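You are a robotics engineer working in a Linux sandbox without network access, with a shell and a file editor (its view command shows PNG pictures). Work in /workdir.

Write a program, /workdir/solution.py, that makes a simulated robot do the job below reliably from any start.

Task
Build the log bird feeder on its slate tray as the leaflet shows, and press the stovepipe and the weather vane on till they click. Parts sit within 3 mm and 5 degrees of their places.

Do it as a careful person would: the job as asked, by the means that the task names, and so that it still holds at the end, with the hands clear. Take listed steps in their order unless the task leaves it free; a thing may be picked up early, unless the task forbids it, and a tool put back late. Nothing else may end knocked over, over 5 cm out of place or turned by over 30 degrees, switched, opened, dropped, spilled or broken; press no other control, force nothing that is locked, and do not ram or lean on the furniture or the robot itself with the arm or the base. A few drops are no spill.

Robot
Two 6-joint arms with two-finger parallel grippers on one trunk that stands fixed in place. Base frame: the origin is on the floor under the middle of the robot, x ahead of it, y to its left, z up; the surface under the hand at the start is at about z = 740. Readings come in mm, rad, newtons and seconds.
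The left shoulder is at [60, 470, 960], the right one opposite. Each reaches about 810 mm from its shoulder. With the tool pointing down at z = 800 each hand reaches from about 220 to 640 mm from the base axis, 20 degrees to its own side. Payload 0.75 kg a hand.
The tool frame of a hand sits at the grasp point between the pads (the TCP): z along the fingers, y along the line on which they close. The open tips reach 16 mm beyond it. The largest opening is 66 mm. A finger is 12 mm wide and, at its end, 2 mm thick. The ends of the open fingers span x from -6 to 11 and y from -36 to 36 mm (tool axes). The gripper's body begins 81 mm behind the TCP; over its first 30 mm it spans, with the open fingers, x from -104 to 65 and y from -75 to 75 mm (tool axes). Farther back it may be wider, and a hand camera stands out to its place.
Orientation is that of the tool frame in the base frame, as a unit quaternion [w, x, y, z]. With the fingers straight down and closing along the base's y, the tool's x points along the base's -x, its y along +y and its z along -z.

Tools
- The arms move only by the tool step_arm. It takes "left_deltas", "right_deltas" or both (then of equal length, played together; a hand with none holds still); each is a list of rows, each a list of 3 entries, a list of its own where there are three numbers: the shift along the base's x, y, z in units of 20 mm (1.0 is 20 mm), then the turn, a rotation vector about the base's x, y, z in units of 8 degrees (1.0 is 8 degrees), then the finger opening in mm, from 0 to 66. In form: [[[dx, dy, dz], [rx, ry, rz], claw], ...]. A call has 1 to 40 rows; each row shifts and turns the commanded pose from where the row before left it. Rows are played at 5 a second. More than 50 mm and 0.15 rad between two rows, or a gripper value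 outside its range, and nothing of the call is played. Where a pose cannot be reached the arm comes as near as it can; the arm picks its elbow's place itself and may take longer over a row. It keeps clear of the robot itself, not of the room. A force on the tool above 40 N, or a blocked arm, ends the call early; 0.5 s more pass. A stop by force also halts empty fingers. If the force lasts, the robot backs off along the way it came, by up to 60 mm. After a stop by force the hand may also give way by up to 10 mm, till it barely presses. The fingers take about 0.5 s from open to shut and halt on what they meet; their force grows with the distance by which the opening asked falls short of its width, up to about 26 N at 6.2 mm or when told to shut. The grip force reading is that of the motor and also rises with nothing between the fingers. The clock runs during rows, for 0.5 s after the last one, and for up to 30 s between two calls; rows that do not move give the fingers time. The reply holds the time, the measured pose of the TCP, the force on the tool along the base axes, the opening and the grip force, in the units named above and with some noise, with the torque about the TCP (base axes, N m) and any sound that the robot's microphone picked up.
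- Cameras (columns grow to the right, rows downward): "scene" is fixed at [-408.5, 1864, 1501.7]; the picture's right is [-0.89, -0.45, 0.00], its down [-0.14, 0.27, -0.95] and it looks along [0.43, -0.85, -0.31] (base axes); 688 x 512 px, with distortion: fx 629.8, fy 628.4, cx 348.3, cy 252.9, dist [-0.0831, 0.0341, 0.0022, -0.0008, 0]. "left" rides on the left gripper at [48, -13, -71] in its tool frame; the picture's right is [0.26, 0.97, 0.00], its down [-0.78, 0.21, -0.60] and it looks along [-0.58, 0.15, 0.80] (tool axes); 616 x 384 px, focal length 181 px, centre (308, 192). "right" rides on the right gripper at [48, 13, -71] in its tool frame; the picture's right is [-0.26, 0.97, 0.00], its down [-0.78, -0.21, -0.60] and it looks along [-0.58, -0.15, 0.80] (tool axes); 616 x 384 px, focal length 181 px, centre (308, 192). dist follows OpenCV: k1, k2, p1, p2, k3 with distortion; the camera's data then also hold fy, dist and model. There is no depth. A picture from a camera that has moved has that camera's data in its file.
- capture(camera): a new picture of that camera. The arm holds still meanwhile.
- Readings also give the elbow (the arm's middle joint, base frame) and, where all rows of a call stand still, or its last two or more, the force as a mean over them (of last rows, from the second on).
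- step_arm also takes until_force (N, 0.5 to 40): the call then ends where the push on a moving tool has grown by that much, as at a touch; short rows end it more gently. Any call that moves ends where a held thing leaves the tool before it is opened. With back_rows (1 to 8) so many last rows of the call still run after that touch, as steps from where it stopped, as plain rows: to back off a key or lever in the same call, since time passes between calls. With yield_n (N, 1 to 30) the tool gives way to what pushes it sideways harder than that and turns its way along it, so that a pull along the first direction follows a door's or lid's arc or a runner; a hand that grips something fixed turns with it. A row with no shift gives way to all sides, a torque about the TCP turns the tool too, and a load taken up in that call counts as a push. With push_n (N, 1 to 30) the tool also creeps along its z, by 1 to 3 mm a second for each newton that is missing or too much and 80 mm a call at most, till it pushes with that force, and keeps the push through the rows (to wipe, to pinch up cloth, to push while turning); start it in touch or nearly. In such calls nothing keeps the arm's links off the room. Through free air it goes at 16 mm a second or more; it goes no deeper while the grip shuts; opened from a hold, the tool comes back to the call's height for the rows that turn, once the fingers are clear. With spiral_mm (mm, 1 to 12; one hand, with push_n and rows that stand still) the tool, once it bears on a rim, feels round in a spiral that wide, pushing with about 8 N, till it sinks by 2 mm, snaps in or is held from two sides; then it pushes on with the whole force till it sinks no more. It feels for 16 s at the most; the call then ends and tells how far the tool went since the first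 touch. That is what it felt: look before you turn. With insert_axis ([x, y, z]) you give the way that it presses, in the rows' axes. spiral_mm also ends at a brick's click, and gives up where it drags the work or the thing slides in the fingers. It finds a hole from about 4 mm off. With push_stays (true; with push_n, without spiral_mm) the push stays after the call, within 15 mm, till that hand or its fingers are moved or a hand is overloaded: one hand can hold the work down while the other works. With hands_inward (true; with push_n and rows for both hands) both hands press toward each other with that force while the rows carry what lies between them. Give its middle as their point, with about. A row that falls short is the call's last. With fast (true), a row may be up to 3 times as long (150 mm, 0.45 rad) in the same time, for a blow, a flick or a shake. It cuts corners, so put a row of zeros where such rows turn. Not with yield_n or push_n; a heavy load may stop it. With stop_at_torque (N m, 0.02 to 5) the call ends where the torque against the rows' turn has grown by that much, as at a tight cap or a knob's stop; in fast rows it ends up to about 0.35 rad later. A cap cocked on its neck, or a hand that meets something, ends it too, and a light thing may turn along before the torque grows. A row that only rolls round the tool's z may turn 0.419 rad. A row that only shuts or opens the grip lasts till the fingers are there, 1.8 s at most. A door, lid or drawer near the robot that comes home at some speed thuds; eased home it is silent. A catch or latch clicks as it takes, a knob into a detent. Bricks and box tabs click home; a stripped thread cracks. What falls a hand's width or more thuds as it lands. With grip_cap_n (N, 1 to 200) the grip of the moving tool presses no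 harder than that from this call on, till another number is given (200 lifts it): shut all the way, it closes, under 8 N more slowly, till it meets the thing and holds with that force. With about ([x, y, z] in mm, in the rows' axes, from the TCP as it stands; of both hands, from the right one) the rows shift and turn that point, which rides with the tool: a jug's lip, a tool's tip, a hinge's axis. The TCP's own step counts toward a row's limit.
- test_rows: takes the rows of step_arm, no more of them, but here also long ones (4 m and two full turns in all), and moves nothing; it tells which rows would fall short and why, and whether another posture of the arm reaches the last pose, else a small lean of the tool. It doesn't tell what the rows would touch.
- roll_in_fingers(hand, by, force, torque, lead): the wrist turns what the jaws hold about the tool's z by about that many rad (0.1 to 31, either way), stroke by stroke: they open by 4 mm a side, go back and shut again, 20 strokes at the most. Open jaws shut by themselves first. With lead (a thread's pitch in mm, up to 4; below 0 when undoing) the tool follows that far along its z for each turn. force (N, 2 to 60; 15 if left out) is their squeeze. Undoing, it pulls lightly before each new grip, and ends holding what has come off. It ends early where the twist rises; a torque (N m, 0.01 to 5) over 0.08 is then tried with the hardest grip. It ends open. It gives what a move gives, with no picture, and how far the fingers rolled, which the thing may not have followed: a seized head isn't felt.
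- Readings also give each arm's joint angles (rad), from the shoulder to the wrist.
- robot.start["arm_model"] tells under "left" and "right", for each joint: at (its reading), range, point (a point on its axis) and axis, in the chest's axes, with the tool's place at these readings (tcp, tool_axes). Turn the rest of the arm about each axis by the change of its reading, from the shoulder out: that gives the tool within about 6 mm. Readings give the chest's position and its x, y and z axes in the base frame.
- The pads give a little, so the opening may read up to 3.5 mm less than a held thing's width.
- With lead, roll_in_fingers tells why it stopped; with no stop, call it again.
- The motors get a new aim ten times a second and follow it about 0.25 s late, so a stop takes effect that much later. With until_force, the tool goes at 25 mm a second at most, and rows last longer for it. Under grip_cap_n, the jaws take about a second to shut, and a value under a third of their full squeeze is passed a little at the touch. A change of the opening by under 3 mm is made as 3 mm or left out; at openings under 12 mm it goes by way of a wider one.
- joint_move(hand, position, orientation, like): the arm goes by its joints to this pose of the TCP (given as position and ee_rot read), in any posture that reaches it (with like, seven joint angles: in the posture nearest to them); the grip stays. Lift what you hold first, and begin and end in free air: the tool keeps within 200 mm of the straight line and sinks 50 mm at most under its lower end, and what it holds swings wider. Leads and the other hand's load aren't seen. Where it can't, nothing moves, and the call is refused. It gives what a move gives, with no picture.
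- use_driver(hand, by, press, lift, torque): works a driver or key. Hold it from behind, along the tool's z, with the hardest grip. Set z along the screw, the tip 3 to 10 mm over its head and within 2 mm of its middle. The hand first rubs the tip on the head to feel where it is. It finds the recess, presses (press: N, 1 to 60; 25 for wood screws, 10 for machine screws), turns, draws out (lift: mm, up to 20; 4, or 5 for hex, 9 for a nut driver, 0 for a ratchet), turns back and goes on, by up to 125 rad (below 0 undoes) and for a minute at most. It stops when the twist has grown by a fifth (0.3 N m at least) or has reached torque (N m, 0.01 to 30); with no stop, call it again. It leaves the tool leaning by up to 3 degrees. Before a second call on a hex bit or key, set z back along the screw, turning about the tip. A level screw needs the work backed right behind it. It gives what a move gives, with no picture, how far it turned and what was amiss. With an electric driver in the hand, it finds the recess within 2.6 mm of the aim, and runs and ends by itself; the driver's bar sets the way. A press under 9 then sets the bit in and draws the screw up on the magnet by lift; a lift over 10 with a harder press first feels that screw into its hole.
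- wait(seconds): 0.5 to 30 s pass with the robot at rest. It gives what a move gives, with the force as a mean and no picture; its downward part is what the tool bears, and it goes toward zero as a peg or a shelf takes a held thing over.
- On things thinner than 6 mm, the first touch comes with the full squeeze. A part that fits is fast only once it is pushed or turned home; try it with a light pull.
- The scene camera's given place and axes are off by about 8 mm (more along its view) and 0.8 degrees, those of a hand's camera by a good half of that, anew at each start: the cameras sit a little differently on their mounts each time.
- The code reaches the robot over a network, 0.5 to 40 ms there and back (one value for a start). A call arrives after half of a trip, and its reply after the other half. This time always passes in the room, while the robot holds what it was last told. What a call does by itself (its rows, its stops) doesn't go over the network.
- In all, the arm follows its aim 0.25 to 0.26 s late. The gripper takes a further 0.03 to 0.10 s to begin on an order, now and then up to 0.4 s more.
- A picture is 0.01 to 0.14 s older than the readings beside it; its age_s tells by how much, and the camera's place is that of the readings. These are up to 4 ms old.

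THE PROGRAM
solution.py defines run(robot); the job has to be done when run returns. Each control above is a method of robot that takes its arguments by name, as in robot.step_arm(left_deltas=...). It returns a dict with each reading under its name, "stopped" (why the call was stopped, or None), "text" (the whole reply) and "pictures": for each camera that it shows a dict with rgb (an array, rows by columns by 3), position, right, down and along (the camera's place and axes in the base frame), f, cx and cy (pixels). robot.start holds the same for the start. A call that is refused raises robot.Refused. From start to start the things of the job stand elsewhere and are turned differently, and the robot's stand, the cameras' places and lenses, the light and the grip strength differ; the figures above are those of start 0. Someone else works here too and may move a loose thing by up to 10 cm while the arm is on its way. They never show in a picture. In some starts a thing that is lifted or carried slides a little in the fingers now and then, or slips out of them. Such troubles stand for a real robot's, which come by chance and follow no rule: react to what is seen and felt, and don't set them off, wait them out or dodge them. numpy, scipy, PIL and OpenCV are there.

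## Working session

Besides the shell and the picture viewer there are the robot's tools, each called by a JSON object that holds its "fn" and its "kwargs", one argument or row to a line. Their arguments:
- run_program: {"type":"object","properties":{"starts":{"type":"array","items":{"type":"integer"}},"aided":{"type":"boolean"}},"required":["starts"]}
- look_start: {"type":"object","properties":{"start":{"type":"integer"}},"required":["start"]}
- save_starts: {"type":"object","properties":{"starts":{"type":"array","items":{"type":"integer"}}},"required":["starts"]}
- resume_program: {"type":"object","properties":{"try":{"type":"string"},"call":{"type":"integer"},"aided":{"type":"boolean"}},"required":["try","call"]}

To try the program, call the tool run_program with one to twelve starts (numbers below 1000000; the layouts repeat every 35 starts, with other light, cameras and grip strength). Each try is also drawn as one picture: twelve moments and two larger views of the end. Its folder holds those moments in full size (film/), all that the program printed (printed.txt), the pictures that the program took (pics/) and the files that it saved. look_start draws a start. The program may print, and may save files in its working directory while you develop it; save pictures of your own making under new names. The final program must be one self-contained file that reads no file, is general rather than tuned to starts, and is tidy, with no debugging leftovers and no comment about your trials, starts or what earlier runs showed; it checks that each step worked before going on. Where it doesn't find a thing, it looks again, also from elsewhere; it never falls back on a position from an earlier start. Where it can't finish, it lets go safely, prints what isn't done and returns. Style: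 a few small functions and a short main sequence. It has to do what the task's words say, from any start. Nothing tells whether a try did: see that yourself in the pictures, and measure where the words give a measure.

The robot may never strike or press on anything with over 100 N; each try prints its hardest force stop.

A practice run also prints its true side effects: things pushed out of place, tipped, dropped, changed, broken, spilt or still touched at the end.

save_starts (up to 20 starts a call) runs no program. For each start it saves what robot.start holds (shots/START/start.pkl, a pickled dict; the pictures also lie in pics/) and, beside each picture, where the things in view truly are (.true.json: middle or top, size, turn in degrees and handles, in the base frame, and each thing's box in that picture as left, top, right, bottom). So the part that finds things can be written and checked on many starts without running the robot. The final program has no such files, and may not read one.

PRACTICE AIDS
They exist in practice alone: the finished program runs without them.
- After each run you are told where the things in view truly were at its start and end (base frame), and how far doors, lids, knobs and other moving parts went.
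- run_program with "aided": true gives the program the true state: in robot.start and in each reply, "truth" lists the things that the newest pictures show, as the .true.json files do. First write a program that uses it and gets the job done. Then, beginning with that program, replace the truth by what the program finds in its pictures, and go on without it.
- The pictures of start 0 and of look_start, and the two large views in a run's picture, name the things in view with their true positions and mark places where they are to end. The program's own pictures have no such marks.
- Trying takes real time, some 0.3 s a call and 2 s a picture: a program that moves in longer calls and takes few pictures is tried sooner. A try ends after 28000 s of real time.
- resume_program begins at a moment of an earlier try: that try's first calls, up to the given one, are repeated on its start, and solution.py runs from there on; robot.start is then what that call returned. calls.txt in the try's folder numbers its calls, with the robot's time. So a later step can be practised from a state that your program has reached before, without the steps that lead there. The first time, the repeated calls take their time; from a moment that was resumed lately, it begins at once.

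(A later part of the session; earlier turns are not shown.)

```bash
cd /workdir/dev/src; cat 30_arm* 40_setup* 45_site*
```

```text
# ---------------------------------------------------------------- the arms

SIGN = {'left': 1, 'right': -1}
UPPER_ARM, FOREARM, HAND, CRANK = 305.84, 300.0, 199.72, 0.19607
FINGER = [(16, -0.8, 9.2, 0.1, 1.6), (-20, -13.5, 16.5, 3.4, 17), (-43, -21, 25.5, 5.3, 29),
          (-53, -23, 29, 6, 30), (-65, -23, 27, 6, 30), (-81, -23, 21, 6, 25)]
TIPS = np.array([4.0, 0, 16])
BODY = [(both(28), both(76), -112, -74), ((-105, -35), both(42), -135, -81), ((40, 66), both(32), -111, -66)]
BALLS = np.array([(0, 45, -80, 55), (0, -45, -80, 55), (0, 30, -20, 43), (0, -30, -20, 43), (-85, 0, -105, 52),
                  (35, 0, -95, 52), (0, 0, -150, 62)])  # around the hand: middle and radius
TRUNK_FRONT, TRUNK_TOP = 160, 820
STIFFNESS = np.array([220, 220, 230, 80, 80, 20])  # N m / rad
LIMITS = np.array([(-1.7, -0.9, 0.55, -2.9, 0.3, -2.9), (1.7, 1.2, 2.6, 2.9, 2.1, 2.9)])


def finger_solids(gap, first, last):
    """Both fingers between two of their sections, each given as z and its ranges in x and y."""
    points = np.vstack([box((x0, x1), (y0, y1), (z,)) for z, x0, x1, y0, y1 in FINGER[first:last + 1]])
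    return [('finger', (points + (0, gap / 2, 0)) * (1, side, 1)) for side in (1, -1)]


@cache
def hand_points(gap):
    """Points on the hand, and for each the margin that it needs."""
    depths, *ranges = np.transpose(FINGER)
    groups = [(lattice(both(25), both(30), (-235, -160), 40), 3)]
    for z, side in product((16, 10, 3, -4, -12, -20, -31, -43, -55, -68), (1, -1)):
        x0, x1, y0, y1 = (np.interp(-z, -depths, column) for column in ranges)
        margin = (z < -10) + (z < -40)
        groups.append((lattice((x0, x1), (y0 + gap / 2, y1 + gap / 2), (z, z), 8 + 7 * margin) * (1, side, 1), margin))
    for x, y, back, front in BODY:
        groups += [(lattice(x, y, (front, front), 15), 2), (lattice(x, y, (back, back), 40), 3)]
    return np.vstack([points for points, _ in groups]), np.concatenate([[margin] * len(points) for points, margin in groups])


class Relief:
    """The heights of things over the table, to keep the hands clear of them."""

    def __init__(self, things):
        self.levels = np.full((len(UPWARD), len(GRID[0]), len(GRID[1])), TABLE, np.float32)
        self.levels[:, GRID[0] < TRUNK_FRONT + 30] = TRUNK_TOP - 10
        for window, heights in (thing.stamp for thing in things):
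            np.maximum(self.levels[window], heights, out=self.levels[window])
        self.levels += np.float32(UPWARD)[:, None, None]

    def dip(self, frames, points, margins):
        """How deep points that ride on each of the frames reach into the relief."""
        frames = frames[..., :3, :].astype(np.float32)
        x, y, z = np.moveaxis(frames[..., :3] @ np.float32(points.T) + frames[..., 3:], -2, 0)
        rows, columns = (((c - float(axis[0] - 1)) / 2).astype(int).clip(0, len(axis) - 1) for axis, c in zip(GRID, (x, y)))
        return (self.levels[np.minimum(margins, len(UPWARD) - 1), rows, columns] - z).max(axis=-1)

    def free(self, frames, name):
        """Whether the table is bare under and around a part in each of the frames."""
        shadows = frames.copy()
        shadows[..., 2, :] = 0, 0, 0, TABLE + UPWARD[3] + 1
        return self.dip(shadows, SHAPES[name].filling, 3) < 0


def nominal_mount(side):
    k = -SIGN[side]
    axes = [[-0.2562 * k, 0.9666, 0], [-0.776, -0.2055 * k, -0.5964], [-0.5765, -0.153 * k, 0.8027]]
    return pose((48.1, 12.8 * k, -71), Rotation.from_matrix(np.transpose(axes)).as_matrix())


def camera_pose(picture):
    axes = np.transpose([picture['right'], picture['down'], picture['along']])
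    return pose(picture['position'], Rotation.from_matrix(axes).as_matrix())


def table_colour(picture):
    """The colour that the table has in this camera's pictures."""
    view = View(picture, camera_pose(picture), None)
    pixels = np.stack(np.meshgrid(np.arange(0, 616, 3), np.arange(0, 135, 3)), axis=-1)
    x, y, _ = np.moveaxis(view.on_level(pixels, TABLE), -1, 0)
    colours = view.colours(pixels)[(x > 290) & (x < 600) & (abs(y) < 450)]
    warmth = np.log(colours[:, 0] + 4) - np.log(colours[:, 2] + 4)
    return np.median(colours[(abs(warmth - 0.28) < 0.2) & (colours[:, 1] > np.percentile(colours[:, 1], 40))], axis=0)


def shoulder(side):
    return np.array([60.0, 470 * SIGN[side], 960])


def forward(side, q):
    upper = turn(Z * q[0]) @ turn(Y * (q[1] + CRANK))
    fore = turn(Z * q[0]) @ turn(Y * (q[1] + q[2]))
    hand = fore @ turn(Z * q[3]) @ turn(Y * q[4]) @ turn(Z * q[5])
    return pose(shoulder(side) + UPPER_ARM * upper[:, 2] + FOREARM * fore[:, 2] + HAND * hand[:, 2], hand)


def inverse(side, tools):
    """The joint angles for one or many tool poses; the arm is stretched where they are too far."""
    x, y, z = np.moveaxis(tools[..., :3, 3] - HAND * tools[..., :3, 2] - shoulder(side), -1, 0)
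    bend = np.arccos(((x * x + y * y + z * z - UPPER_ARM ** 2 - FOREARM ** 2) / (2 * UPPER_ARM * FOREARM)).clip(-1, 1))
    waist = np.arctan2(y, x)
    lift = np.arctan2(np.hypot(x, y), z) - np.arctan2(FOREARM * np.sin(bend), UPPER_ARM + FOREARM * np.cos(bend))
    fore = Rotation.from_euler('ZY', np.stack([waist, lift + bend], axis=-1).reshape(-1, 2)).as_matrix()
    wrist = fore.reshape(*waist.shape, 3, 3).swapaxes(-1, -2) @ tools[..., :3, :3]
    return np.stack([waist, lift - CRANK, bend + CRANK, np.arctan2(wrist[..., 1, 2], wrist[..., 0, 2]),
                     np.arccos(wrist[..., 2, 2].clip(-1, 1)), np.arctan2(wrist[..., 2, 1], -wrist[..., 2, 0])], axis=-1)


def friction(q):
    """How far each joint sags from its command, and the half width of its dead band."""
    load = 7.2 * np.sin(q[1] + CRANK) + 4.0 * np.sin(q[1] + q[2])
    return np.array([0, 3.2 * load, 5, 0, 1, 0]) / 1000, np.array([3, 10 + 1.5 * load, 5.5, 2.5, 3, 3.5]) / 1000


class Setback(Exception):
    """A step went wrong; the job goes on from what is seen next."""


class Failure(Exception):
    """The job cannot go on."""


class Arm:
    """One arm with its camera. Its poses are true ones: those of the readings plus the joints' offsets."""

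    def __init__(self, robot, side):
        self.robot, self.side, self.picture = robot, side, robot.start['pictures'][side]
        self.offsets, self.mount, self.white = np.zeros(6), nominal_mount(side), table_colour(self.picture)
        self.opening, self.clicked = 66.0, False
        self.note(robot.start)
        self.aim, self.slack, self.astray, self.parked, self.load = self.read, np.zeros(6), True, False, None

    def listen(self, reply):
        self.clicked |= any(sound in str(reply.get('heard')) for sound in ('snap', 'click'))
        return reply

    def note(self, reply):
        self.reply, self.gap = self.listen(reply), reply[self.side + '_finger_gap']
        rotation = Rotation.from_quat(np.roll(reply[self.side + '_ee_rot'], -1)).as_matrix()
        self.read = inverse(self.side, pose(reply[self.side + '_position'], rotation))

    @property
    def tool(self):
        return forward(self.side, self.read + self.offsets)

    def joints(self, tools):
        """The readings at which the tool truly has these poses."""
        return inverse(self.side, tools) - self.offsets

    @property
    def held(self):
        return self.load.at(self.tool @ self.load.frame)

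    def bringing(self, frames):
        """The tool poses that bring the load to these frames."""
        return frames @ inv(self.load.frame)

    def strain(self, tools):
        """0 where the joints are far from their limits and the hand from the trunk, 1 at a limit, infinite beyond."""
        q = self.joints(tools)
        x, _, z = np.moveaxis(tools[..., :3, :3] @ BALLS[:, :3].T + tools[..., :3, 3:], -2, 0)
        clear = np.hypot((x - TRUNK_FRONT).clip(0), (z - TRUNK_TOP).clip(0)) - BALLS[:, 3]
        wrist = norm(tools[..., :2, 3] - HAND * tools[..., :2, 2], axis=-1)
        room = np.min([np.minimum(q - LIMITS[0], LIMITS[1] - q).min(axis=-1) / 0.3, clear.min(axis=-1) / 20, wrist / 30 - 5], axis=0)
        return np.where(room < 0, np.inf, (1 - room).clip(0) ** 2)

    def viewpoint(self, target, distance, roll=0, lean=0, swerve=0):
        """A tool pose from which the camera sees a point, leaning outward no more than the reach needs."""
        bearing = np.degrees(np.arctan2(*(target - shoulder(self.side))[1::-1])) + swerve
        for lean in range(lean, 65, 4):
            rotation = spin(Z, bearing) @ spin(Y, -lean) @ DOWNWARD @ spin(Z, roll)
            tool = pose(target - rotation @ (self.mount[:3, 3] + distance * np.array([-0.2, 0, 0.98])), rotation)
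            if self.strain(tool) < 1:
                return tool
        return None

    def play(self, aims, opening=None, rests=1, **options):
        """Send joint aims as rows."""
        self.opening = self.opening if opening is None else opening
        aims = [self.aim, *aims]
        aims += aims[-1:] * rests
        rows = []
        for start, end in zip(aims, aims[1:]):
            first, last = forward(self.side, start), forward(self.side, end)
            count = int(max(norm(last[:3, 3] - first[:3, 3]) / 40, norm(turn_vector(last[:3, :3] @ first[:3, :3].T)) / 0.13)) + 1
            poses = [forward(self.side, q) for q in np.linspace(start, end, count + 1)]
            rows += [[((b[:3, 3] - a[:3, 3]) / 20).tolist(), (np.degrees(turn_vector(b[:3, :3] @ a[:3, :3].T)) / 8).tolist(),
                      float(self.opening)] for a, b in zip(poses, poses[1:])]
        for first in range(0, len(rows), 40):
            self.note(self.robot.step_arm(**{self.side + '_deltas': rows[first:first + 40]}, **options))
            if self.reply['stopped'] or any('out of reach' in key for key in self.reply):
                self.aim, self.astray = self.read - friction(self.read)[0], True
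                raise Setback(self.reply['stopped'] or 'a pose was out of reach')
        self.aim = aims[-1]

    def follow(self, path, **options):
        """Take the joints along a path of readings, leading each by its sag and its dead band."""
        aims, last = [], self.read.copy()
        for q in path:
            moving = abs(q - last) > 0.0015
            self.slack[moving], last[moving] = np.sign(q - last)[moving], q[moving]
            sag, band = friction(q)
            aims.append(q - sag + self.slack * band)
        self.play(aims, **options)

    def resync(self):
        """Make the robot's commanded pose known again; for use in free air."""
        self.aim, self.astray = self.read - friction(self.read)[0], False
        tool = forward(self.side, self.aim)
        self.note(self.robot.joint_move(hand=self.side, position=tool[:3, 3].tolist(),
                                        orientation=np.roll(Rotation.from_matrix(tool[:3, :3]).as_quat(), 1).tolist()))

    def swing(self, goal, relief, **options):
        """Move nearly straight in joint space, rising as far as it takes to pass over everything."""
        if self.astray:
            self.resync()
        start, end, self.parked = self.read, self.joints(goal), False
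        count = int(max(norm(goal[:3, 3] - self.tool[:3, 3]) / 25, abs(end - start).max() / 0.12)) + 2
        tools = np.array([forward(self.side, q + self.offsets) for q in np.linspace(start, end, count)])
        points, margins = hand_points(round(self.gap))
        lift = relief.dip(tools, points, margins + 3)
        if self.load:
            lift = np.maximum(lift, relief.dip(tools @ self.load.frame, self.load.shape.filling, 4))
        lift = maximum_filter1d(lift.clip(0), 3)
        tools[:, 2, 3] += np.minimum(np.maximum.accumulate(lift), np.maximum.accumulate(lift[::-1])[::-1])
        wrist = tools[:, :3, 3] - HAND * tools[:, :3, 2] - shoulder(self.side)
        excess = 1 - np.sqrt(597 ** 2 - wrist[:, 2:] ** 2) / norm(wrist[:, :2], axis=1, keepdims=True)
        tools[:, :2, 3] -= wrist[:, :2] * excess.clip(0)
        self.glide(*tools, goal, step=30, rests=2, **options)

    def glide(self, *goals, step=12, **options):
        """Move the tool in straight lines, by about step millimetres a row."""
        poses = [self.tool]
        for goal in goals:
            poses += list(between(poses[-1], goal, step))
        self.follow(self.joints(np.array(poses[1:])), **options)

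    def settle(self, goal, tolerance=(1.2, 1.2, 2.0)):
        """Work off what the joints' friction has left of the way to a pose."""
        lead = np.zeros(3)
        for _ in range(3):
            error = goal[:3, 3] - self.tool[:3, 3]
            dbg('      settle', error)
            if np.all(abs(error) < tolerance):
                break
            lead += 0.5 * error
            self.follow([self.joints(shifted(goal, lead))])

    def push(self, tool, force):
        """Bear down with the fingertips at a pose, leading each joint by the twist that its share of the force takes."""
        q = self.joints(tool)
        heights = [moved(forward(self.side, q + step), TIPS)[2] for step in np.vstack([np.zeros(6), np.eye(6) / 1000])]
        torques, (sag, band) = force * (heights[0] - np.array(heights[1:])), friction(q)
        self.slack = np.tanh(torques / STIFFNESS / band * 4)
        self.play([q - sag + self.slack * band + torques / STIFFNESS], rests=3)

    def grip(self, opening, **options):
        self.play([], opening, rests=4, **options)

    def look(self):
        self.picture = self.listen(self.robot.capture(camera=self.side))['pictures'][self.side]
        self.read = inverse(self.side, camera_pose(self.picture) @ inv(nominal_mount(self.side)))
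        fingers = Shape(finger_solids(self.gap, 0, 1) + finger_solids(self.gap, 1, 5))
        return View(self.picture, self.tool @ self.mount, self.white, [(fingers, inv(self.mount))])

    def park(self, relief):
        if not self.parked:
            self.swing(pose((300, 440 * SIGN[self.side], 1020), DOWNWARD), relief)
            self.parked = True
# ---------------------------------------------------------------- getting to know the arms

def find_mount(arm):
    """Where the camera sits on the hand, by the outline of the fingertips in its last picture."""
    tips, roots = ([(Shape(finger_solids(arm.gap, *span)), np.eye(4))] for span in ((0, 1), (1, 5)))
    fits = []
    for along in (0, -10, 10, 20):
        camera = nominal_mount(arm.side) @ pose((0, 0, along))
        motion, found = align(View(arm.picture, camera, arm.white), tips, roots, camera,
                              (5, 5, 10, 0.15, 0.15, 0.3), (30, 16, 8, 4, 2), spacing=2)
        fits.append((found, inv(motion) @ camera))
    return max(fits, key=merit)[1]


def typical(frames):
    """The one of several frames that lies nearest to the others."""
    positions = np.array(frames)[:, :3, 3]
    return frames[norm(positions - positions[:, None], axis=2).sum(axis=1).argmin()]


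def level(tray):
    """A frame of the tray, set flat on the table."""
    return pose((*tray[:2, 3], resting('tray')[2, 3]), spin(Z, heading(tray)))


def spot_tray(view, expected):
    """The tray's frame in the picture of a camera whose pose is only roughly known, or None."""
    def starts():
        yield from expected
        for share, (_, tray) in product((0, 0.1, -0.1), guesses(view, 'tray', 0, [], view.camera[:3, 3], 450)[:4]):
            yield shifted(tray.frame, share * (view.camera - tray.frame)[:3, 3])
    best, result = 0.6, None
    for frame in starts():
        for reaches in ((20, 12, 8), (8, 4, 2, 2)):
            motion, found = align(view, [(SHAPES['tray'], frame)], [], frame, (10, 10, 25, 3, 3, 5), reaches)
            frame = motion @ frame
        if found > best:
            best, result = found, frame
        if best > 0.72:
            break
    return result


def fit_arms(sightings, mounts, tray):
    """Set the joints' offsets and the cameras' turn so that all sightings of the tray agree; gives its frame."""
    tips = pose(TIPS)

    def apply(x):
        for arm, angles in zip(mounts, np.radians(x[3:]).reshape(-1, 9)):
            arm.offsets, arm.mount = angles[:6], tips @ pose(rotation=turn(angles[6:])) @ inv(tips) @ typical(mounts[arm])
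        return level(pose(x[:3], spin(Z, x[2])))

    def errors(x):
        frame = apply(x)
        return np.concatenate([x[3:] / np.tile([2] * 6 + [0.45] * 3, len(mounts))] + [
            misfit(forward(arm.side, read + arm.offsets) @ arm.mount @ seen, frame) / (1, 1, 1.5, 0.4, 0.4, 0.3)
            for arm, read, seen in sightings])
    start = np.concatenate([tray[:2, 3], [heading(tray)], np.zeros(9 * len(mounts))])
    x = least_squares(errors, least_squares(errors, start).x, loss='soft_l1', f_scale=2).x
    return apply(x)


def calibrate(arms):
    """Show the tray to both hands from several sides; gives its frame."""
    sightings, mounts, tray = [], {arm: [find_mount(arm)] for arm in arms}, None
    arms[1].park(Relief([]))
    for arm in arms:
        rough = [(np.array([460, y * SIGN[arm.side], TABLE]), 360, roll) for roll in (0, 70) for y in (30, 200, -140)]
        close = [(270, 0, 0, 0), (250, 100, 25, -25), (290, -100, 0, 0), (250, -50, 35, 25), (300, 150, 10, 0), (240, 45, 0, 20)]
        while close:
            known = any(other is arm for other, _, _ in sightings)
            if not known and not rough:
                raise Failure('the tray was not found')
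            goal = arm.viewpoint(tray[:3, 3], *close.pop(0)) if known else arm.viewpoint(*rough.pop(0))
            if goal is not None:
                arm.swing(goal, Relief([]))
                view = arm.look()
                mounts[arm].append(find_mount(arm))
                seen = spot_tray(view, [] if tray is None else [tray])
                if seen is not None:
                    sightings.append((arm, arm.read, inv(view.camera) @ seen))
                    tray = fit_arms(sightings, mounts, seen if tray is None else tray)
        arm.park(Relief([]))
    dbg('mounts', [np.array([misfit(m, nominal_mount(arm.side))[2] for m in mounts[arm]]) for arm in arms])
    dbg('calibrated', len(sightings), tray[:3, 3], heading(tray), [np.degrees(arm.offsets) for arm in arms])
    return tray
# ---------------------------------------------------------------- keeping track of the table

class Site:
    """What is known of the table: the tray with what is built on it, and the things that lie around."""

    def __init__(self, arms, tray):
        self.arms, self.built, self.loose = arms, [Thing('tray', tray)], []
        self.lost, self.doubted, self.setbacks = [], [], 0

    @property
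    def tray(self):
        return self.built[0]

    def besides(self, *things):
        return [thing for thing in self.built + self.loose if thing not in things]

    def feeder(self, tray):
        """The tray and what is built on it, as they stand when the tray has this frame."""
        return [thing.at(tray @ inv(self.tray.frame) @ thing.frame) for thing in self.built]

    def sight(self, view, tray, point, others, otherwise=None):
        """The tray's frame as a camera sees it around a point on it, if it does; the map follows it."""
        tray = level(tray)
        motion, found = align(view, self.feeder(tray), [*self.loose, *others], tray @ pose(point),
                              (3, 3, 0.25, 0.25, 0.25, 0.7), (12, 8, 4, 2, 2))
        dbg('    sight %.2f' % found, diff(motion @ tray @ pose(point), tray @ pose(point)))
        show('sight %.2f' % found, view, self.feeder(motion @ tray), [*self.loose, *others])
        if found < 0.35:
            return otherwise
        tray = motion @ tray
        if abs(misfit(level(tray), self.tray.frame)).max() > 1.5:
            self.built = self.feeder(level(tray))
        return tray

    def missing(self):
        return KIT - Counter(thing.name for thing in self.built + self.loose)

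    def go(self, arm, goal, **options):
        """Swing one arm to a pose, with the other one out of its way."""
        relief = Relief(self.besides())
        for other in self.arms:
            if other is not arm:
                other.park(relief)
        arm.swing(goal, relief, **options)

    def lose(self, thing):
        dbg('    lost', thing.name, thing.heart)
        self.loose = [other for other in self.loose if other is not thing]
        self.lost.append(thing)
        self.doubted.append(thing.heart)

    def refresh(self, view, *skipped):
        """Follow up the loose things that a picture should show and does not."""
        for thing in [thing for thing in self.loose if thing not in skipped and thing.name != 'leaflet']:
            if norm(thing.heart - view.camera[:3, 3]) < 330:
                suits, share = agreement(view, thing, self.besides(thing))
                if share > 0.7 and suits < 0.3:
                    dbg('    refresh', thing.name, thing.heart, suits, share)
                    self.refind(view, thing)

    def refind(self, view, thing):
        """Look for a loose thing around its last place; gives it as found, or None."""
        for quality, seen in find([view], thing.name, self.besides(thing), centre=thing.heart, reach=130, tumbled=True):
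            dbg('    refound', thing.name, seen.heart, quality)
            if quality > 0.5:
                self.loose[self.loose.index(thing)] = seen
                return seen
        return self.lose(thing)

    def look_at(self, arm, point, stances):
        """A picture of a point from the first stance that the hand can take, or None."""
        relief, (points, margins) = Relief(self.besides()), hand_points(66)
        for goal in (arm.viewpoint(point, *stance) for stance in stances):
            if goal is not None and relief.dip(goal, points, margins + 2) < 0:
                self.go(arm, goal, opening=66)
                return arm.look()
        return None

    def views(self, targets, distance):
        """Pictures of points on the table, each given with a roll of the hand and taken by the nearer arm."""
        views = [self.look_at(arm, np.array([x, y, TABLE]), [(distance, roll * SIGN[arm.side])])
                 for arm in sorted(self.arms, key=lambda arm: arm.parked) for (x, y), roll in targets if y * SIGN[arm.side] >= 0]
        return [view for view in views if view is not None]

    def rounds(self):
        """Sets of pictures, each with the quality that a find must have: first where things were lost, then everywhere."""
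        for thing, (distance, roll) in product(self.lost, ((250, 0), (330, 80))):
            yield self.views([(thing.heart[:2], roll)], distance), 0.5
        middle = self.tray.frame[1, 3]
        spots = [(300, 370, 0), (310, 130, 0), (480, 400, -40), (650, 390, 0), (620, 150, 0), (510, 250, 60)]
        for distance, twist, needed in ((270, 0, 0.47), (310, 70, 0.42), (230, -70, 0.3)):
            targets = [((x, middle + sign * y), roll + twist) for sign in (1, -1) for x, y, roll in spots]
            yield self.views(targets + [((310, middle), twist - 40), ((650, middle), twist + 40)], distance), needed

    def search(self, names, tumbled=True):
        """Look round till all things of these kinds are known, or all views are tried."""
        rounds = self.rounds()
        while any(name in names for name in self.missing()):
            views, needed = next(rounds, (None, None))
            if views is None:
                break
            for view in views:
                self.refresh(view)
            for name, count in self.missing().items():
                fits = [(quality * 0.8 ** sum(norm(seen.heart - point) < 25 for point in self.doubted), seen)
                        for quality, seen in find(views, name, self.besides(), count + 1, tumbled=tumbled)]
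                dbg('   search', name, len(views), [(round(quality, 2), seen.heart[:2].round().tolist()) for quality, seen in fits])
                self.loose += [seen for quality, seen in sorted(fits, key=merit, reverse=True)[:count] if quality > needed]
        self.lost = []
```

```bash
cd /workdir/dev/src; cat 50_plan*
```

```text
# ---------------------------------------------------------------- choosing grasps and routes

WIDTH = {'perch': 12, 'long log': 23.6, 'short log': 23.6, 'red gable': 11.8, 'green gable': 11.8, 'roof': 24, 'pipe': 18,
         'vane': 16}
PITCHES = 0, 12, -12, 22, -22, 30, -30, 37, -37, 43, -43, 49, -49
SLANTS = [side * pitch for pitch in (52, 60, 70, 85, 100, 115, 130) for side in (1, -1)]
HOVER, HANDOVER, EMPTY = 22, 4.0, 5


def opening_for(name):
    return round(WIDTH[name] + 12)


def pinch(point, yaw, roll, pitch, beyond):
    """The tool pose that pinches a point of a part, with the fingertips somewhat beyond it."""
    rotation = spin(Z, yaw) @ spin(X, roll) @ spin(Y, pitch) @ DOWNWARD
    return pose(point - rotation @ (TIPS - beyond * Z), rotation)


def roomy(points):
    """Whether points in the tool's frame keep their distance from the camera and the gripper's body."""
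    return norm(points - (48, 0, -71), axis=1).min() > 38 and points[:, 2].min() > -66


def socket_grasps(name):
    """Pinches of the pipe's or the vane's socket, each with its cost."""
    for yaw, skew, roll, pitch in product((0, 180), (0, 16, -16, 30, -30), (0, 20, -20, 35, -35), SLANTS):
        cost = abs(skew) / 20 + abs(roll) / 5 + (abs(pitch) - 35) / 15
        yield pinch((0, 0, 11), yaw + skew + 90 * (name == 'vane'), roll, pitch, 5.5 - abs(skew) / 10), cost
    for yaw, skew, pitch in product((0, 180) * (name == 'vane'), (0, 16, -16), PITCHES):
        yield pinch((0, 0, 10.5), yaw + skew, 0, pitch, 5), abs(skew) / 40 + (pitch / 45) ** 2


def beam_grasps(name):
    """Pinches across a long part, each with its cost; the last ones serve to set a fallen part upright."""
    height, beyond = {'perch': (-2, 2), 'roof': (-10, 3)}.get(name, (42, 10) if 'gable' in name else (-3, 4))
    spans, skews, rolls = (0, 10, -10), (0,) if name == 'roof' else (0, 15, -15), (0, 10, -10)
    if 'log' in name or name == 'perch':
        spans, skews = spans + (20, -20, 50, -50), skews + (28, -28)
        rolls = (0, 12, -12, 24, -24) + (36, -36) * (name == 'perch')
    for span, yaw, skew, roll, pitch in product(spans, (0, 180), skews, rolls, PITCHES):
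        cost = abs(span) / 12 + abs(skew) / 5 + abs(roll) / 6 + (pitch / 45) ** 2
        yield pinch((span, 0, height + abs(roll) / 10), yaw + skew, roll, pitch, beyond), cost
    for yaw, pitch in product((0, 180), (0, 22, -22, 37, -37, 43, -43, 49, -49, 55, -55)):
        for span, side in product((0, 12, -12) * ('log' in name), (1, -1)):
            yield pose(rotation=spin(X, 90 * side)) @ pinch((span, 0, -1), yaw, 0, pitch, 4), 4.5 - abs(pitch) / 200
        for slant in (pitch, pitch + 95, pitch - 95) * ('gable' in name):
            yield pinch((0, 0, 26), yaw + 90, 0, slant, 4), 4.5 + abs(slant) / 200


@cache
def grasps(name):
    """The tool poses in a part's frame that hold it, and how much each is to be avoided."""
    options = [(tool, cost) for tool, cost in (socket_grasps if name in ('pipe', 'vane') else beam_grasps)(name)
               if roomy(moved(inv(tool), SHAPES[name].filling))]
    return tuple(np.array(column) for column in zip(*sorted(options, key=itemgetter(1))))


def pressings(name):
    """The tool poses in a part's frame in which the fingertips bear on it from above, on either side of its axis."""
    height, yaws = (40, range(0, 360, 20)) if name == 'pipe' else (17.7, (0, 180))
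    return np.array([pinch((0, 0, height), yaw, 0, pitch, 0) @ pose((4 * np.sign(pitch), 0, 0))
                     for pitch, yaw in product(PITCHES, yaws)])


def likenesses(name, place):
    """The poses in which a part looks the same as in its place."""
    yaws = range(0, 360, 15) if name == 'pipe' else (0, 180) if name in REVERSIBLE else (0,)
    rolls = (0, 12, -12, 24, -24, 36, -36) if name == 'perch' else (0,)
    return np.array([place @ pose(rotation=spin(Z, yaw) @ spin(X, roll)) for yaw, roll in product(yaws, rolls)])


def standoff(tools):
    """Where the hand stops for a last look before it takes a part."""
    return raised(tools @ pose((0, 0, -45)), 15)


def effort(arm, relief, name, tools, approaches, allowed=2.0):
    """How awkward it is to bring the hand to each pose from its approach; infinite where it cannot be done."""
    cost = np.where(tools[..., 2, 2] < -0.3, 3 * np.maximum(arm.strain(tools), arm.strain(approaches)), np.inf)
    possible, (points, margins) = np.isfinite(cost), hand_points(opening_for(name))
    tight, wide = (relief.dip(tools[possible], points, margins + more).clip(0) for more in (0, 1))
    tight = np.maximum(tight, relief.dip(approaches[possible], points, margins))
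    cost[possible] += np.where(tight > allowed, np.inf, 0.15 * tight + 0.05 * wide.clip(0, 25))
    return cost


class Route:
    """The ways of getting a kind of part into its place, at once or by way of free spots on the table."""

    def __init__(self, site, name, place, slide, relief):
        self.site, self.name, self.slide, self.relief = site, name, slide, relief
        self.places = likenesses(name, place)
        self.allowed = 16 if 'log' in name and slide > 40 else 2
        self.grasps, self.costs = grasps(name)

    def placing(self, arm, held):
        """The effort of placing, for each likeness of the place and each of these grasps."""
        tools = self.site.tray.frame @ self.places[:, None] @ held
        return effort(arm, self.relief, self.name, tools, raised(tools, self.slide + HOVER), self.allowed)

    def taking(self, arm, relief, frames, held, allowed=2):
        tools = frames[..., None, :, :] @ held
        return effort(arm, relief, self.name, tools, standoff(tools), allowed)

    @cached_property
    def finish(self):
        """For each arm and grasp, the cost of placing with it; crooked grasps will not do."""
        result, square = {}, self.costs < 4
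        for arm in self.site.arms:
            result[arm] = np.full(len(self.costs), np.inf)
            result[arm][square] = self.placing(arm, self.grasps[square]).min(axis=0) + self.costs[square]
        return result

    @cached_property
    def spots(self):
        """Free places on the table where the part could be set down."""
        random, middle = np.random.default_rng([len(self.site.built), self.site.setbacks]), self.site.tray.frame[1, 3]
        rests = [resting(self.name, way) for way in RESTS[self.name] + [spin(Y, 90), spin(Y, -90)] * ('log' in self.name)]
        spots = np.array([pose((x, middle + y, 0), spin(Z, yaw)) @ rests[max(int(way), 0)] for x, y, yaw, way in
                          random.uniform((270, -400, 0, 1 - len(rests)), (650, 400, 360, len(rests)), (8000, 4))])
        return spots[self.relief.free(spots, self.name)][:600]

    @cached_property
    def onward(self):
        """For each spot, the cost of getting the part from there into its place."""
        tables, cost = {}, np.full(len(self.spots), np.inf)
        for arm, finish in self.finish.items():
            chosen = np.union1d(np.argsort(finish + self.costs)[:24], np.arange(len(finish))[:80])
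            tables[arm] = chosen, self.taking(arm, self.relief, self.spots, self.grasps[chosen])
        for _ in range(3):
            for arm, (chosen, table) in tables.items():
                rest = np.minimum(self.finish[arm][chosen], (table + cost[:, None]).min(axis=0) + HANDOVER)
                cost = np.minimum(cost, (table + self.costs[chosen] + rest).min(axis=1))
        return cost

    def staging(self, arm, held, allowed=2):
        """The cost of going on by way of each spot, for each of these grasps; a part that stands tall may fall."""
        tallness = (self.spots[:, 2, 3] - resting(self.name, RESTS[self.name][0])[2, 3]).clip(0) / 8
        return self.taking(arm, self.relief, self.spots, held, allowed) + (self.onward.clip(0, 100) + tallness)[:, None] + HANDOVER

    def start(self, parts, direct=True, ignored=()):
        """The best first move with one of the parts, as (part, arm, grasp), or None."""
        picks = {}
        for part in parts:
            relief = Relief(self.site.besides(part, *ignored))
            picks.update({(part, arm): self.taking(arm, relief, part.frame, self.grasps) + self.costs for arm in self.site.arms})
        totals = {key: costs + (self.finish[key[1]] if direct else np.inf) for key, costs in picks.items()}
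        if min(total.min() for total in totals.values()) > HANDOVER + 3:
            for key in sorted(picks, key=lambda key: picks[key].min())[:4]:
                chosen = np.argsort(picks[key])[:40]
                staged = picks[key][chosen] + self.staging(key[1], self.grasps[chosen]).min(axis=0)
                totals[key][chosen] = np.minimum(totals[key][chosen], staged)
        best = min(totals, key=lambda key: totals[key].min())
        dbg('  start', self.name, best[0].heart, best[1].side, 'cost %.1f' % totals[best].min(), 'grasp %.1f' % self.costs[totals[best].argmin()], 'direct' if np.isclose(totals[best].min(), (picks[best] + self.finish[best[1]])[totals[best].argmin()]) else 'staged')
        return (*best, self.grasps[totals[best].argmin()]) if totals[best].min() < 100 else None

    def place(self, arm):
        """The pose on the tray in which the held part can go into its place, or None."""
        costs = self.placing(arm, inv(arm.load.frame)[None])[:, 0]
        return self.places[costs.argmin()] if np.isfinite(costs.min()) else None

    def spot(self, arm, apart):
        """The best spot to set the held part down on, perhaps well apart from the other things, or None."""
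        hearts = np.array([thing.heart for thing in self.site.besides()])
        crowding = 0.2 * apart * (160 - norm(self.spots[:, None, :2, 3] - hearts[:, :2], axis=2).min(axis=1)).clip(0)
        for allowed in (2, 12, 60):
            costs = self.staging(arm, inv(arm.load.frame)[None], allowed)[:, 0] + crowding
            if costs.min() < (100 if allowed == 2 else np.inf):
                return self.spots[costs.argmin()]
        return None


def route_for(site, name, *gone):
    """The route of a part: to the next place if its kind is due, else to the last place of its kind."""
    steps = list(leaflet_steps())[len(site.built) - 1:]
    index = 0 if steps[0][0] == name else max(index for index, step in enumerate(steps) if step[0] == name)
    coming = [Thing(kind, site.tray.frame @ place) for kind, place, _ in steps[:index]]
    return Route(site, *steps[index], Relief(site.besides(*gone) + coming))


def misplaced(site, part):
    """Whether a loose part lies on the tray, or where the growing feeder will make it hard to take."""
    if part.name == 'leaflet' or norm((part.heart - site.tray.heart)[:2]) > 260:
        return False
    steps = list(leaflet_steps())
    last = max(index for index, step in enumerate(steps) if step[0] == part.name)
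    feeder = [Thing(kind, site.tray.frame @ place) for kind, place, _ in steps[:last]]
    fixed, (held, costs) = [thing for thing in site.besides() if thing.name in ('tray', 'leaflet')], grasps(part.name)
    tools = part.frame @ held
    now, later = (min((effort(arm, relief, part.name, tools, standoff(tools)) + costs).min() for arm in site.arms)
                  for relief in (Relief(fixed + site.built), Relief(fixed + feeder)))
    return site.tray.holds(part.heart, 8) or later >= max(now + 3, 9)


def hindrances(site, parts):
    """The loose things that are in the way of the hand that would take one of the parts, the worst first."""
    others = [thing for thing in site.loose if thing.name != 'leaflet' and thing not in parts]
    if not (move := route_for(site, parts[0].name).start(parts, ignored=others)):
        return []
    tool = move[0].frame @ move[2]
    tools, (points, margins) = np.array([tool, standoff(tool)]), hand_points(opening_for(parts[0].name))
    return sorted(others, key=lambda other: -Relief([other]).dip(tools, points, margins).max())[:3]


def tow(site, log):
    """How to draw a log nearer by one of its notches, as (arm, tool pose in its frame, shift), or None."""
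    relief, options = Relief(site.besides(log)), []
    for arm, end, swerve, length in product(site.arms, (1, -1), (0, 25, -25), (30, 50, 70)):
        notch = moved(log.frame, np.array([end * (log.shape.high[0] - 22), 0, 0])) + 9 * Z
        bearing = np.degrees(np.arctan2(*(notch - shoulder(arm.side))[1::-1]))
        outward = spin(Z, bearing + swerve) @ X
        tools = np.array([pinch(notch + 7 * outward, bearing + yaw, 0, pitch, 0)
                          for yaw, pitch in product((0, 15, -15, 180, 195, 165), PITCHES)])
        ends = shifted(tools, -length * outward)
        if relief.free(shifted(log.frame, -length / 2 * outward), log.name) and relief.dip(pose(notch - length * outward), np.zeros((1, 3)), 4) < 15:
            costs = effort(arm, relief, log.name, tools, standoff(tools)) + effort(arm, relief, log.name, ends, standoff(ends))
            nearness = norm(notch - length * outward - shoulder(arm.side)) / 10
            options.append((costs.min() + nearness, arm, inv(log.frame) @ tools[costs.argmin()], -length * outward))
    best = min(options, key=merit, default=(np.inf,))
    return best[1:] if np.isfinite(best[0]) else None
```

```bash
cd /workdir/dev/src; cat 60_handle* 70_main*
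```

```text
# ---------------------------------------------------------------- taking and setting down

def squarings(held):
    """The poses in the hand that the flat pads can turn a part to: a flat face, or else a round side, against them."""
    axes = held[:3, :3].T
    for normal in [*axes, *-axes, *(unit(Y - axis[1] * axis) for axis in axes[::2] if abs(axis[1]) < 0.6)]:
        if normal[1] > 0.6:
            squared = pose(rotation=turn(unit(np.cross(normal, Y)) * np.arccos(min(normal[1], 1)))) @ held
            yield shifted(squared, -Y * squared[1, 3])


def locate_load(site, arm, view, guesses=()):
    """Measure how the part sits in the fingers; tells whether it was seen there."""
    loads = [arm.load.at(arm.tool @ frame) for frame in [*guesses, arm.load.frame]]
    if arm.load.name == 'perch':
        found, seen = snap(view, doubles(loads[0]), site.besides(), (3, 1, 1, 0.1, 1.5, 1), (8, 4, 2, 2), loads[0].frame)
    else:
        found, seen = snap(view, loads, site.besides(), (3, 2, 3, 4, 6, 4), (12, 8, 4, 2, 2), arm.tool)
    dbg('    load', found, misfit(inv(arm.tool) @ seen.frame @ inv(arm.load.frame), np.eye(4)))
    show('load %.2f' % found, view, [seen], site.besides())
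    if arm.gap < EMPTY:
        raise Setback(f'the {seen.name} has slipped out')
    arm.load = seen.at(inv(arm.tool) @ (seen if found > 0.4 else loads[0]).frame)
    return found > 0.4


def approach(site, part, arm, grasp, opening):
    """Have a close look at a part and bring the fingers to it; gives the part as seen."""
    site.go(arm, standoff(part.frame @ grasp), opening=opening)
    view = arm.look()
    site.refresh(view, part)
    found, seen = snap_loose(view, part, site.besides(part), (20, 12, 8, 4, 2, 2), True)
    quality = found * agreement(view, seen, site.besides(part))[0]
    dbg('    look %.2f' % quality, misfit(seen.frame, part.frame))
    show('pick %.2f' % quality, view, [seen], site.besides(part))
    if quality < 0.45:
        site.refind(view, part)
        raise Setback(f'the {part.name} is not where it was')
    lowest, tool = moved(seen.frame, seen.shape.corners)[:, 2].min(), seen.frame @ grasp
    known = site.loose[site.loose.index(part)] = seen.at(raised(seen.frame, (TABLE - lowest) * (lowest < TABLE + 6)))
    if abs(misfit(seen.frame, part.frame)).max() > 12 or np.isinf(arm.strain(tool)):
        raise Setback(f'the {part.name} has moved')
    arm.glide(tool @ pose((0, 0, -25)), tool, step=8, rests=2)
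    return known, seen


def take(site, part, arm, grasp):
    """Pinch a part and lift it."""
    width = 60 if 'gable' in part.name and abs(grasp[0, 1]) > 0.7 else WIDTH[part.name]
    known, seen = approach(site, part, arm, grasp, min(round(width + 12), 66))
    tool = seen.frame @ grasp
    arm.settle(tool, (1.5, 1.5, 1.5))
    arm.grip(0, grip_cap_n=200)
    dbg('    gap', arm.gap, misfit(arm.tool, tool))
    if not -4 < arm.gap - width < 8:
        raise Setback(f'the fingers missed the {part.name}')
    site.loose.remove(known)
    arm.load = seen.at(inv(arm.tool) @ seen.frame)
    arm.glide(raised(arm.tool, 40), step=10, rests=2)
    if not locate_load(site, arm, arm.look(), squarings(arm.load.frame)) and part.name != 'perch':
        arm.glide(tool, step=6, rests=2)
        site.lost.append(let_go(arm))
        raise Setback(f'the {part.name} was taken badly')


def drag(site, log, arm, stance, shift):
    """Press the shut fingertips into a log's notch and draw it along the table."""
    known, seen = approach(site, log, arm, stance, 24)
    tool = raised(seen.frame @ stance, -6)
    site.loose.remove(known)
    site.lost.append(seen.at(shifted(seen.frame, shift / 2)))
    arm.grip(0)
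    arm.glide(tool, shifted(tool, shift), step=4, rests=2)
    dbg('    dragged', shift, diff(arm.tool, shifted(tool, shift)))
    arm.glide(raised(arm.tool, 50), step=8)


def fetch(site, name):
    """Take a part of a kind; but first deal with a part that is misplaced or out of reach, or that lies in the way."""
    parts = [thing for thing in site.loose if thing.name == name]
    for thing in (thing for thing in site.loose if misplaced(site, thing)):
        if move := route_for(site, thing.name, thing).start([thing], direct=thing.name == name):
            return take(site, *move)
        if 'log' in thing.name and not site.tray.holds(thing.heart, 8) and (pull := tow(site, thing)):
            return drag(site, thing, *pull)
    if move := route_for(site, name).start(parts):
        return take(site, *move)
    for thing in hindrances(site, parts):
        if move := route_for(site, thing.name).start([thing], direct=False):
            return take(site, *move)
    for log in parts * ('log' in name):
        if pull := tow(site, log):
            return drag(site, log, *pull)
    site.lose(parts[0])
    raise Setback(f'no {name} can be reached')


def let_go(arm):
    """Open the fingers and draw the hand up; gives the part as it was left."""
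    part, arm.load = arm.held, None
    arm.grip(min(round(arm.gap + 13), 66))
    arm.glide(raised(arm.tool, 20), raised(arm.tool @ pose((0, 0, -20)), 35), step=8, rests=2)
    return part


def set_down(site, arm, spot):
    """Put the held part on a free spot of the table, or as near over it as the hand gets."""
    site.go(arm, arm.bringing(raised(spot, 40)))
    locate_load(site, arm, arm.look())
    tool = arm.bringing(spot)
    tool = raised(tool, max(Relief(site.besides()).dip(tool, *hand_points(opening_for(arm.load.name))) - 2, -1))
    arm.glide(raised(tool, 15), tool, step=5, rests=2)
    arm.settle(tool, (9, 9, 2))
    part = let_go(arm)
    site.loose.append(part.at(shifted(spot, (part.frame - spot)[:3, 3] * (1, 1, 0))))


# ---------------------------------------------------------------- building

def survey(site, arm, tray, place):
    """Measure the load and the tray in one picture; gives the tray's frame."""
    view = arm.look()
    if not locate_load(site, arm, view):
        raise Setback(f'the {arm.load.name} is not seen in the hand')
    return site.sight(view, tray, place[:3, 3], [arm.held], tray)


def thread(site, arm, tray, rim):
    """Circle with the held part on the pins' tips, wider and wider, till it sinks onto them; gives the tray's frame."""
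    centre = np.array([0, 0, -8.0])
    arm.glide(arm.bringing(tray @ raised(rim, -7)), step=3)
    for count in range(24):
        if count % 6 == 0:
            tray = survey(site, arm, tray, rim)
        error = (arm.held.frame - tray @ rim)[:3, 3]
        dbg('      thread', count, centre, error)
        if error[2] < -4.5:
            return survey(site, arm, tray, rim) if count % 6 else tray
        centre[:2] = (centre - (0.3 if count % 6 else 0.7) * error)[:2].clip(-6, 6)
        leads = [centre + (2 + count / 5) * spin(Z, 130 * count + angle) @ X for angle in (0, 45, 90)]
        arm.follow([arm.joints(arm.bringing(shifted(tray @ rim, lead))) for lead in leads])
    raise Setback(f'the {arm.load.name} did not go on')


def lower(arm, seat):
    """Take the held part down its pins."""
    while (height := arm.held.frame[2, 3] - seat[2, 3]) > 2.5:
        arm.glide(arm.bringing(raised(seat, max(height - 25, -3))), step=5)
        dbg('      lower', diff(arm.held.frame, seat))
        if arm.held.frame[2, 3] - seat[2, 3] > height - 1:
            break


def insert(site, arm, route, place):
    """Bring the held part over its place and down into it."""
    aside = 120 * SIGN[arm.side] * (route.name == 'roof')
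    site.go(arm, arm.bringing(site.tray.frame @ shifted(place, (0, aside, route.slide + HOVER))))
    tray = survey(site, arm, site.tray.frame, place)
    if route.name == 'perch':
        tool = arm.bringing(tray @ shifted(place, (-3.5, 0, 8)))
        arm.glide(raised(tool, 8), tool, step=4, rests=2)
        return arm.settle(tool, (1.2, 1.2, 3))
    rim = raised(place, route.slide)
    if aside:
        site.go(arm, arm.bringing(tray @ raised(rim, HOVER)))
    arm.glide(arm.bringing(tray @ raised(rim, 7)), step=5, rests=2)
    tray = survey(site, arm, tray, place)
    tray = thread(site, arm, tray, rim)
    dbg('    threaded', misfit(arm.held.frame, tray @ rim))
    ends = np.array([(-35, 0, 0), (35, 0, 0)]) * (route.name in PINNED)
    error = moved(arm.held.frame, ends) - moved(tray @ rim, ends)
    if norm(error[:, :2], axis=1).max() > 5 or error[:, 2].max() > -1:
        raise Setback(f'the {route.name} is not on its pins')
    points, margins = hand_points(opening_for(route.name))
    drop = np.clip(route.relief.dip(arm.bringing(site.tray.frame @ place), points, margins), 0, route.allowed)
    lower(arm, tray @ raised(place, drop))


def view_aslant(site, arm, part, place, swerve):
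    """A slanting picture of a part that should be in its place and the tray's frame in it, or None for both."""
    site.loose.append(part)
    stances = product((200, 240, 300), (0,), (35, 20), np.multiply((1, 0.5), swerve * SIGN[arm.side]))
    view = site.look_at(arm, moved(site.tray.frame, place[:3, 3]), stances)
    site.loose.remove(part)
    return view, view and site.sight(view, site.tray.frame, place[:3, 3], [part])


def measure(view, part, seat, others):
    """A part as a picture shows it at or near its seat, as (quality, thing)."""
    return fit(view, [part.at(seat), part], others, (1.5, 1.5, 3, 2, 3, 3), (12, 8, 4, 2, 2), seat)


def inspect(site, arm, part, place):
    """Check, if need be from two sides, that a part sits in its place, and count it as built."""
    best = 0.0, part
    for swerve in (0, 35):
        view, tray = view_aslant(site, arm, part, place, swerve)
        if tray is None:
            continue
        quality, seen = measure(view, part, tray @ place, site.feeder(tray) + site.loose)
        dbg('    inspect', quality, misfit(seen.frame, tray @ place))
        show('inspect %.2f' % quality, view, [seen], site.feeder(tray) + site.loose)
        if quality > 0.25 and np.all(abs(misfit(seen.frame, tray @ place)) < (4, 4, 4.5, 5, 4, 5)):
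            return site.built.append(part.at(site.tray.frame @ place))
        best = max(best, (quality, seen), key=merit)
    (site.loose if best[0] > 0.25 else site.lost).append(best[1])
    raise Setback(f'the {part.name} does not sit in its place')


def stance_costs(site, part, tools):
    """For each arm, the effort of bringing its fingertips down to each of these poses at a part."""
    relief = Relief(site.besides(part))
    return np.array([effort(arm, relief, part.name, tools, raised(tools, 35)) + tools[:, 2, 2] for arm in site.arms])


def perch_heights(view, seat):
    """How far above its seat the bright top of the perch is seen against the slate, towards either end."""
    heights, skyward = np.arange(-6, 16, 0.25), unit(np.cross(X, moved(inv(seat), view.camera[:3, 3])))
    result = []
    for end in (-1, 1):
        points = np.arange(22, 43, 2)[:, None, None] * end * X + heights[:, None] * Z + 6 * np.sign(skyward[2]) * skyward
        profile = np.median(view.colours(view.pixels(moved(seat, points)))[..., 0], axis=0)
        edge = 6 + np.argmax(profile[:-12] - profile[12:])
        result.append(heights[edge] if profile[edge - 6] > 1.35 * profile[edge + 6] else np.nan)
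    return np.array(result)


def nudge(site, part, place, end):
    """Push an end of the perch off the cradle's wall with the shut fingertips, so that it drops in."""
    stances = np.array([pinch((82 * end, place[1, 3], 30.5), yaw, roll, pitch, 0)
                        for yaw, roll, pitch in product((0, 180), (0, 15, -15, 30, -30), PITCHES[:9])])
    costs = stance_costs(site, part, site.tray.frame @ stances) + [[0.3 * arm.parked] for arm in site.arms]
    if np.isfinite(costs.min()):
        side, index = np.unravel_index(costs.argmin(), costs.shape)
        arm, stance = site.arms[side], stances[index]
        site.go(arm, site.tray.frame @ raised(stance, 30), opening=24)
        tray = site.sight(arm.look(), site.tray.frame, stance[:3, 3], [part], site.tray.frame)
        arm.glide(tray @ stance, step=6, rests=2, opening=0)
        arm.settle(tray @ stance, (4, 2, 1.5))
        arm.glide(tray @ shifted(stance, -22 * end * X), step=3, rests=2)
        dbg('    nudged', end, arm.side, diff(arm.tool, tray @ shifted(stance, -22 * end * X)))
        arm.glide(tray @ shifted(stance, (-16 * end, 0, 12)), tray @ shifted(stance, (-16 * end, 0, 45)), step=8)


def seat_perch(site, part, place):
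    """Work the perch, dropped with its near end on the wall, into both cradles, and count it as built."""
    place, end = pose(place[:3, 3]), -1
    for swerve in (-35, -50):
        with suppress(Setback):
            nudge(site, part, place, end)
        part = part.at(site.tray.frame @ place)
        view, tray = view_aslant(site, site.arms[int(place[1, 3] < 0)], part, place, swerve)
        heights = np.full(2, np.nan) if tray is None else perch_heights(view, tray @ place)
        dbg('    perch', heights)
        show('perch', view, [part.at(site.tray.frame @ place if tray is None else tray @ place)], site.besides())
        if -1.5 < heights.min() and heights.max() < 4 and np.ptp(heights) < 2.5:
            return site.built.append(part.at(site.tray.frame @ place))
        end = np.sign(heights[1] - heights[0]) if np.ptp(heights) > 1.5 else -end
    site.loose.append(part)
    raise Setback('the perch does not lie in its cradles')


def straighten(arm, tool):
    """Turn the vane on its pin by pinching the fish between the flat pads."""
    arm.glide(raised(tool, 15), step=5, rests=2)
    arm.settle(raised(tool, 15), (0.8, 0.8, 3))
    arm.grip(0, grip_cap_n=200)
    arm.grip(20)


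def press(site, arm, part, stance):
    """Press the pipe or the vane straight down with the fingertips, harder and harder, till it clicks."""
    place, tray = inv(site.tray.frame) @ part.frame, site.tray.frame
    site.go(arm, raised(part.frame @ stance, 35), opening=20)
    for height in (16, 6):
        view = arm.look()
        tray = site.sight(view, tray, place[:3, 3], [], tray)
        if part.name == 'vane':
            quality, seen = measure(view, part.at(tray @ place), tray @ place, site.feeder(tray)[:-1])
            dbg('    vane', quality, misfit(seen.frame, tray @ place))
            show('vane %.2f' % quality, view, [seen], site.feeder(tray)[:-1])
            if quality < 0.4 or abs(misfit(seen.frame, tray @ place)[5]) > 2:
                straighten(arm, tray @ place @ stance)
        arm.glide(raised(tray @ place @ stance, height), step=5, rests=2)
    tool, lead = tray @ place @ stance, np.zeros(2)
    arm.grip(9)
    arm.settle(raised(tool, 4), (1, 1, 4))
    for force in (1.5, 3, *range(5, 30, 3)):
        error = (tool - arm.tool)[:3, 3]
        lead += 0.5 * (error[:2] - error[:2].clip(-0.8, 0.8))
        arm.push(shifted(tool, (*lead, -error[2])), force)
        dbg('    push', force, diff(arm.tool, tool), np.array(arm.reply[arm.side + '_mean force']), arm.gap)
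        if arm.clicked:
            break


def press_home(site, place):
    """Press the part that was built in last till it clicks, from another side each time."""
    tried = np.zeros((len(site.arms), len(stances := pressings(site.built[-1].name))))
    for _ in range(5):
        if any(arm.clicked for arm in site.arms):
            return
        part = site.built[-1]
        costs = stance_costs(site, part, part.frame @ stances)
        if np.isinf(costs.min()):
            break
        side, stance = np.unravel_index((costs + tried).argmin(), costs.shape)
        arm, tried[side] = site.arms[side], tried[side] + 0.5 * (stances[:, :3, 2] @ stances[stance, :3, 2] > 0.95)
        dbg('  press', arm.side, costs[side, stance], stances[stance, :3, 2])
        with suppress(Setback):
            press(site, arm, part, stances[stance])
        with suppress(Setback):
            arm.glide(raised(arm.tool, 3), rests=2)
            arm.glide(raised(arm.tool, 40), step=6, opening=16)
        if not arm.clicked:
            inspect(site, arm, site.built.pop(), place)
    if not any(arm.clicked for arm in site.arms):
        raise Failure(f'the {site.built[-1].name} did not click')


def build_in(site, arm, route, place):
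    """Put the held part in its place, let go of it and make sure that it sits there."""
    for hand in site.arms:
        hand.clicked = False
    insert(site, arm, route, place)
    part = let_go(arm)
    if part.name in ('pipe', 'vane'):
        site.built.append(part.at(site.tray.frame @ place))
        press_home(site, place)
    elif part.name == 'perch':
        seat_perch(site, part, place)
    else:
        inspect(site, arm, part, place)


def recover(site):
    """After a setback, get the hands free and empty."""
    for arm in (arm for arm in site.arms if not arm.parked):
        if arm.load and arm.gap < EMPTY:
            site.lost.append(arm.held)
            arm.load = None
        if not arm.load:
            arm.grip(max(arm.opening, min(arm.gap + 12, 66), 30))
        arm.glide(raised(arm.tool @ pose((0, 0, -10 * (not arm.load))), 25), step=8)


def install(site, name):
    """Fetch a part and build it in, by way of the table where one grasp will not do."""
    insertions = site.setbacks = 0
    for _ in range(40):
        try:
            arm = next((arm for arm in site.arms if arm.load), None)
            if arm is None:
                site.search({thing.name for thing in site.lost} | ({name} - {thing.name for thing in site.loose}))
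                if not any(thing.name == name for thing in site.loose):
                    raise Failure(f'no {name} was found')
                insertions = 0
                fetch(site, name)
                continue
            route = route_for(site, arm.load.name)
            if route.name == name and insertions < 2 and (place := route.place(arm)) is not None:
                insertions += 1
                return build_in(site, arm, route, place)
            if (spot := route.spot(arm, apart=route.name != name)) is None:
                raise Failure(f'there is nowhere to put the {route.name}')
            dbg('  stage', spot[:3, 3], heading(spot))
            set_down(site, arm, spot)
        except Setback as setback:
            dbg('  SETBACK', setback)
            site.setbacks += 1
            recover(site)
    raise Failure(f'the {name} would not go into its place')
# ---------------------------------------------------------------- the job

def get_ready(robot):
    """Calibrate the arms, and find the tray and the parts."""
    arms = [Arm(robot, side) for side in SIGN]
    site = Site(arms, calibrate(arms))
    site.search(KIT, tumbled=False)
    return site


def withdraw(site):
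    """Put down whatever is still held, and take both hands away from the work."""
    for arm in site.arms:
        with suppress(Setback):
            if arm.load:
                spot = route_for(site, arm.load.name).spot(arm, apart=True)
                if spot is not None:
                    set_down(site, arm, spot)
            arm.park(Relief(site.besides()))


def run(robot):
    site, remaining = None, [name for name, _, _ in leaflet_steps()]
    try:
        site = get_ready(robot)
        while remaining:
            install(site, remaining[0])
            remaining.pop(0)
    except (Failure, Setback, robot.Refused) as reason:
        print(f'Stopped, because {reason}. Not done: {", ".join(remaining)}.')
    if site:
        withdraw(site)
```

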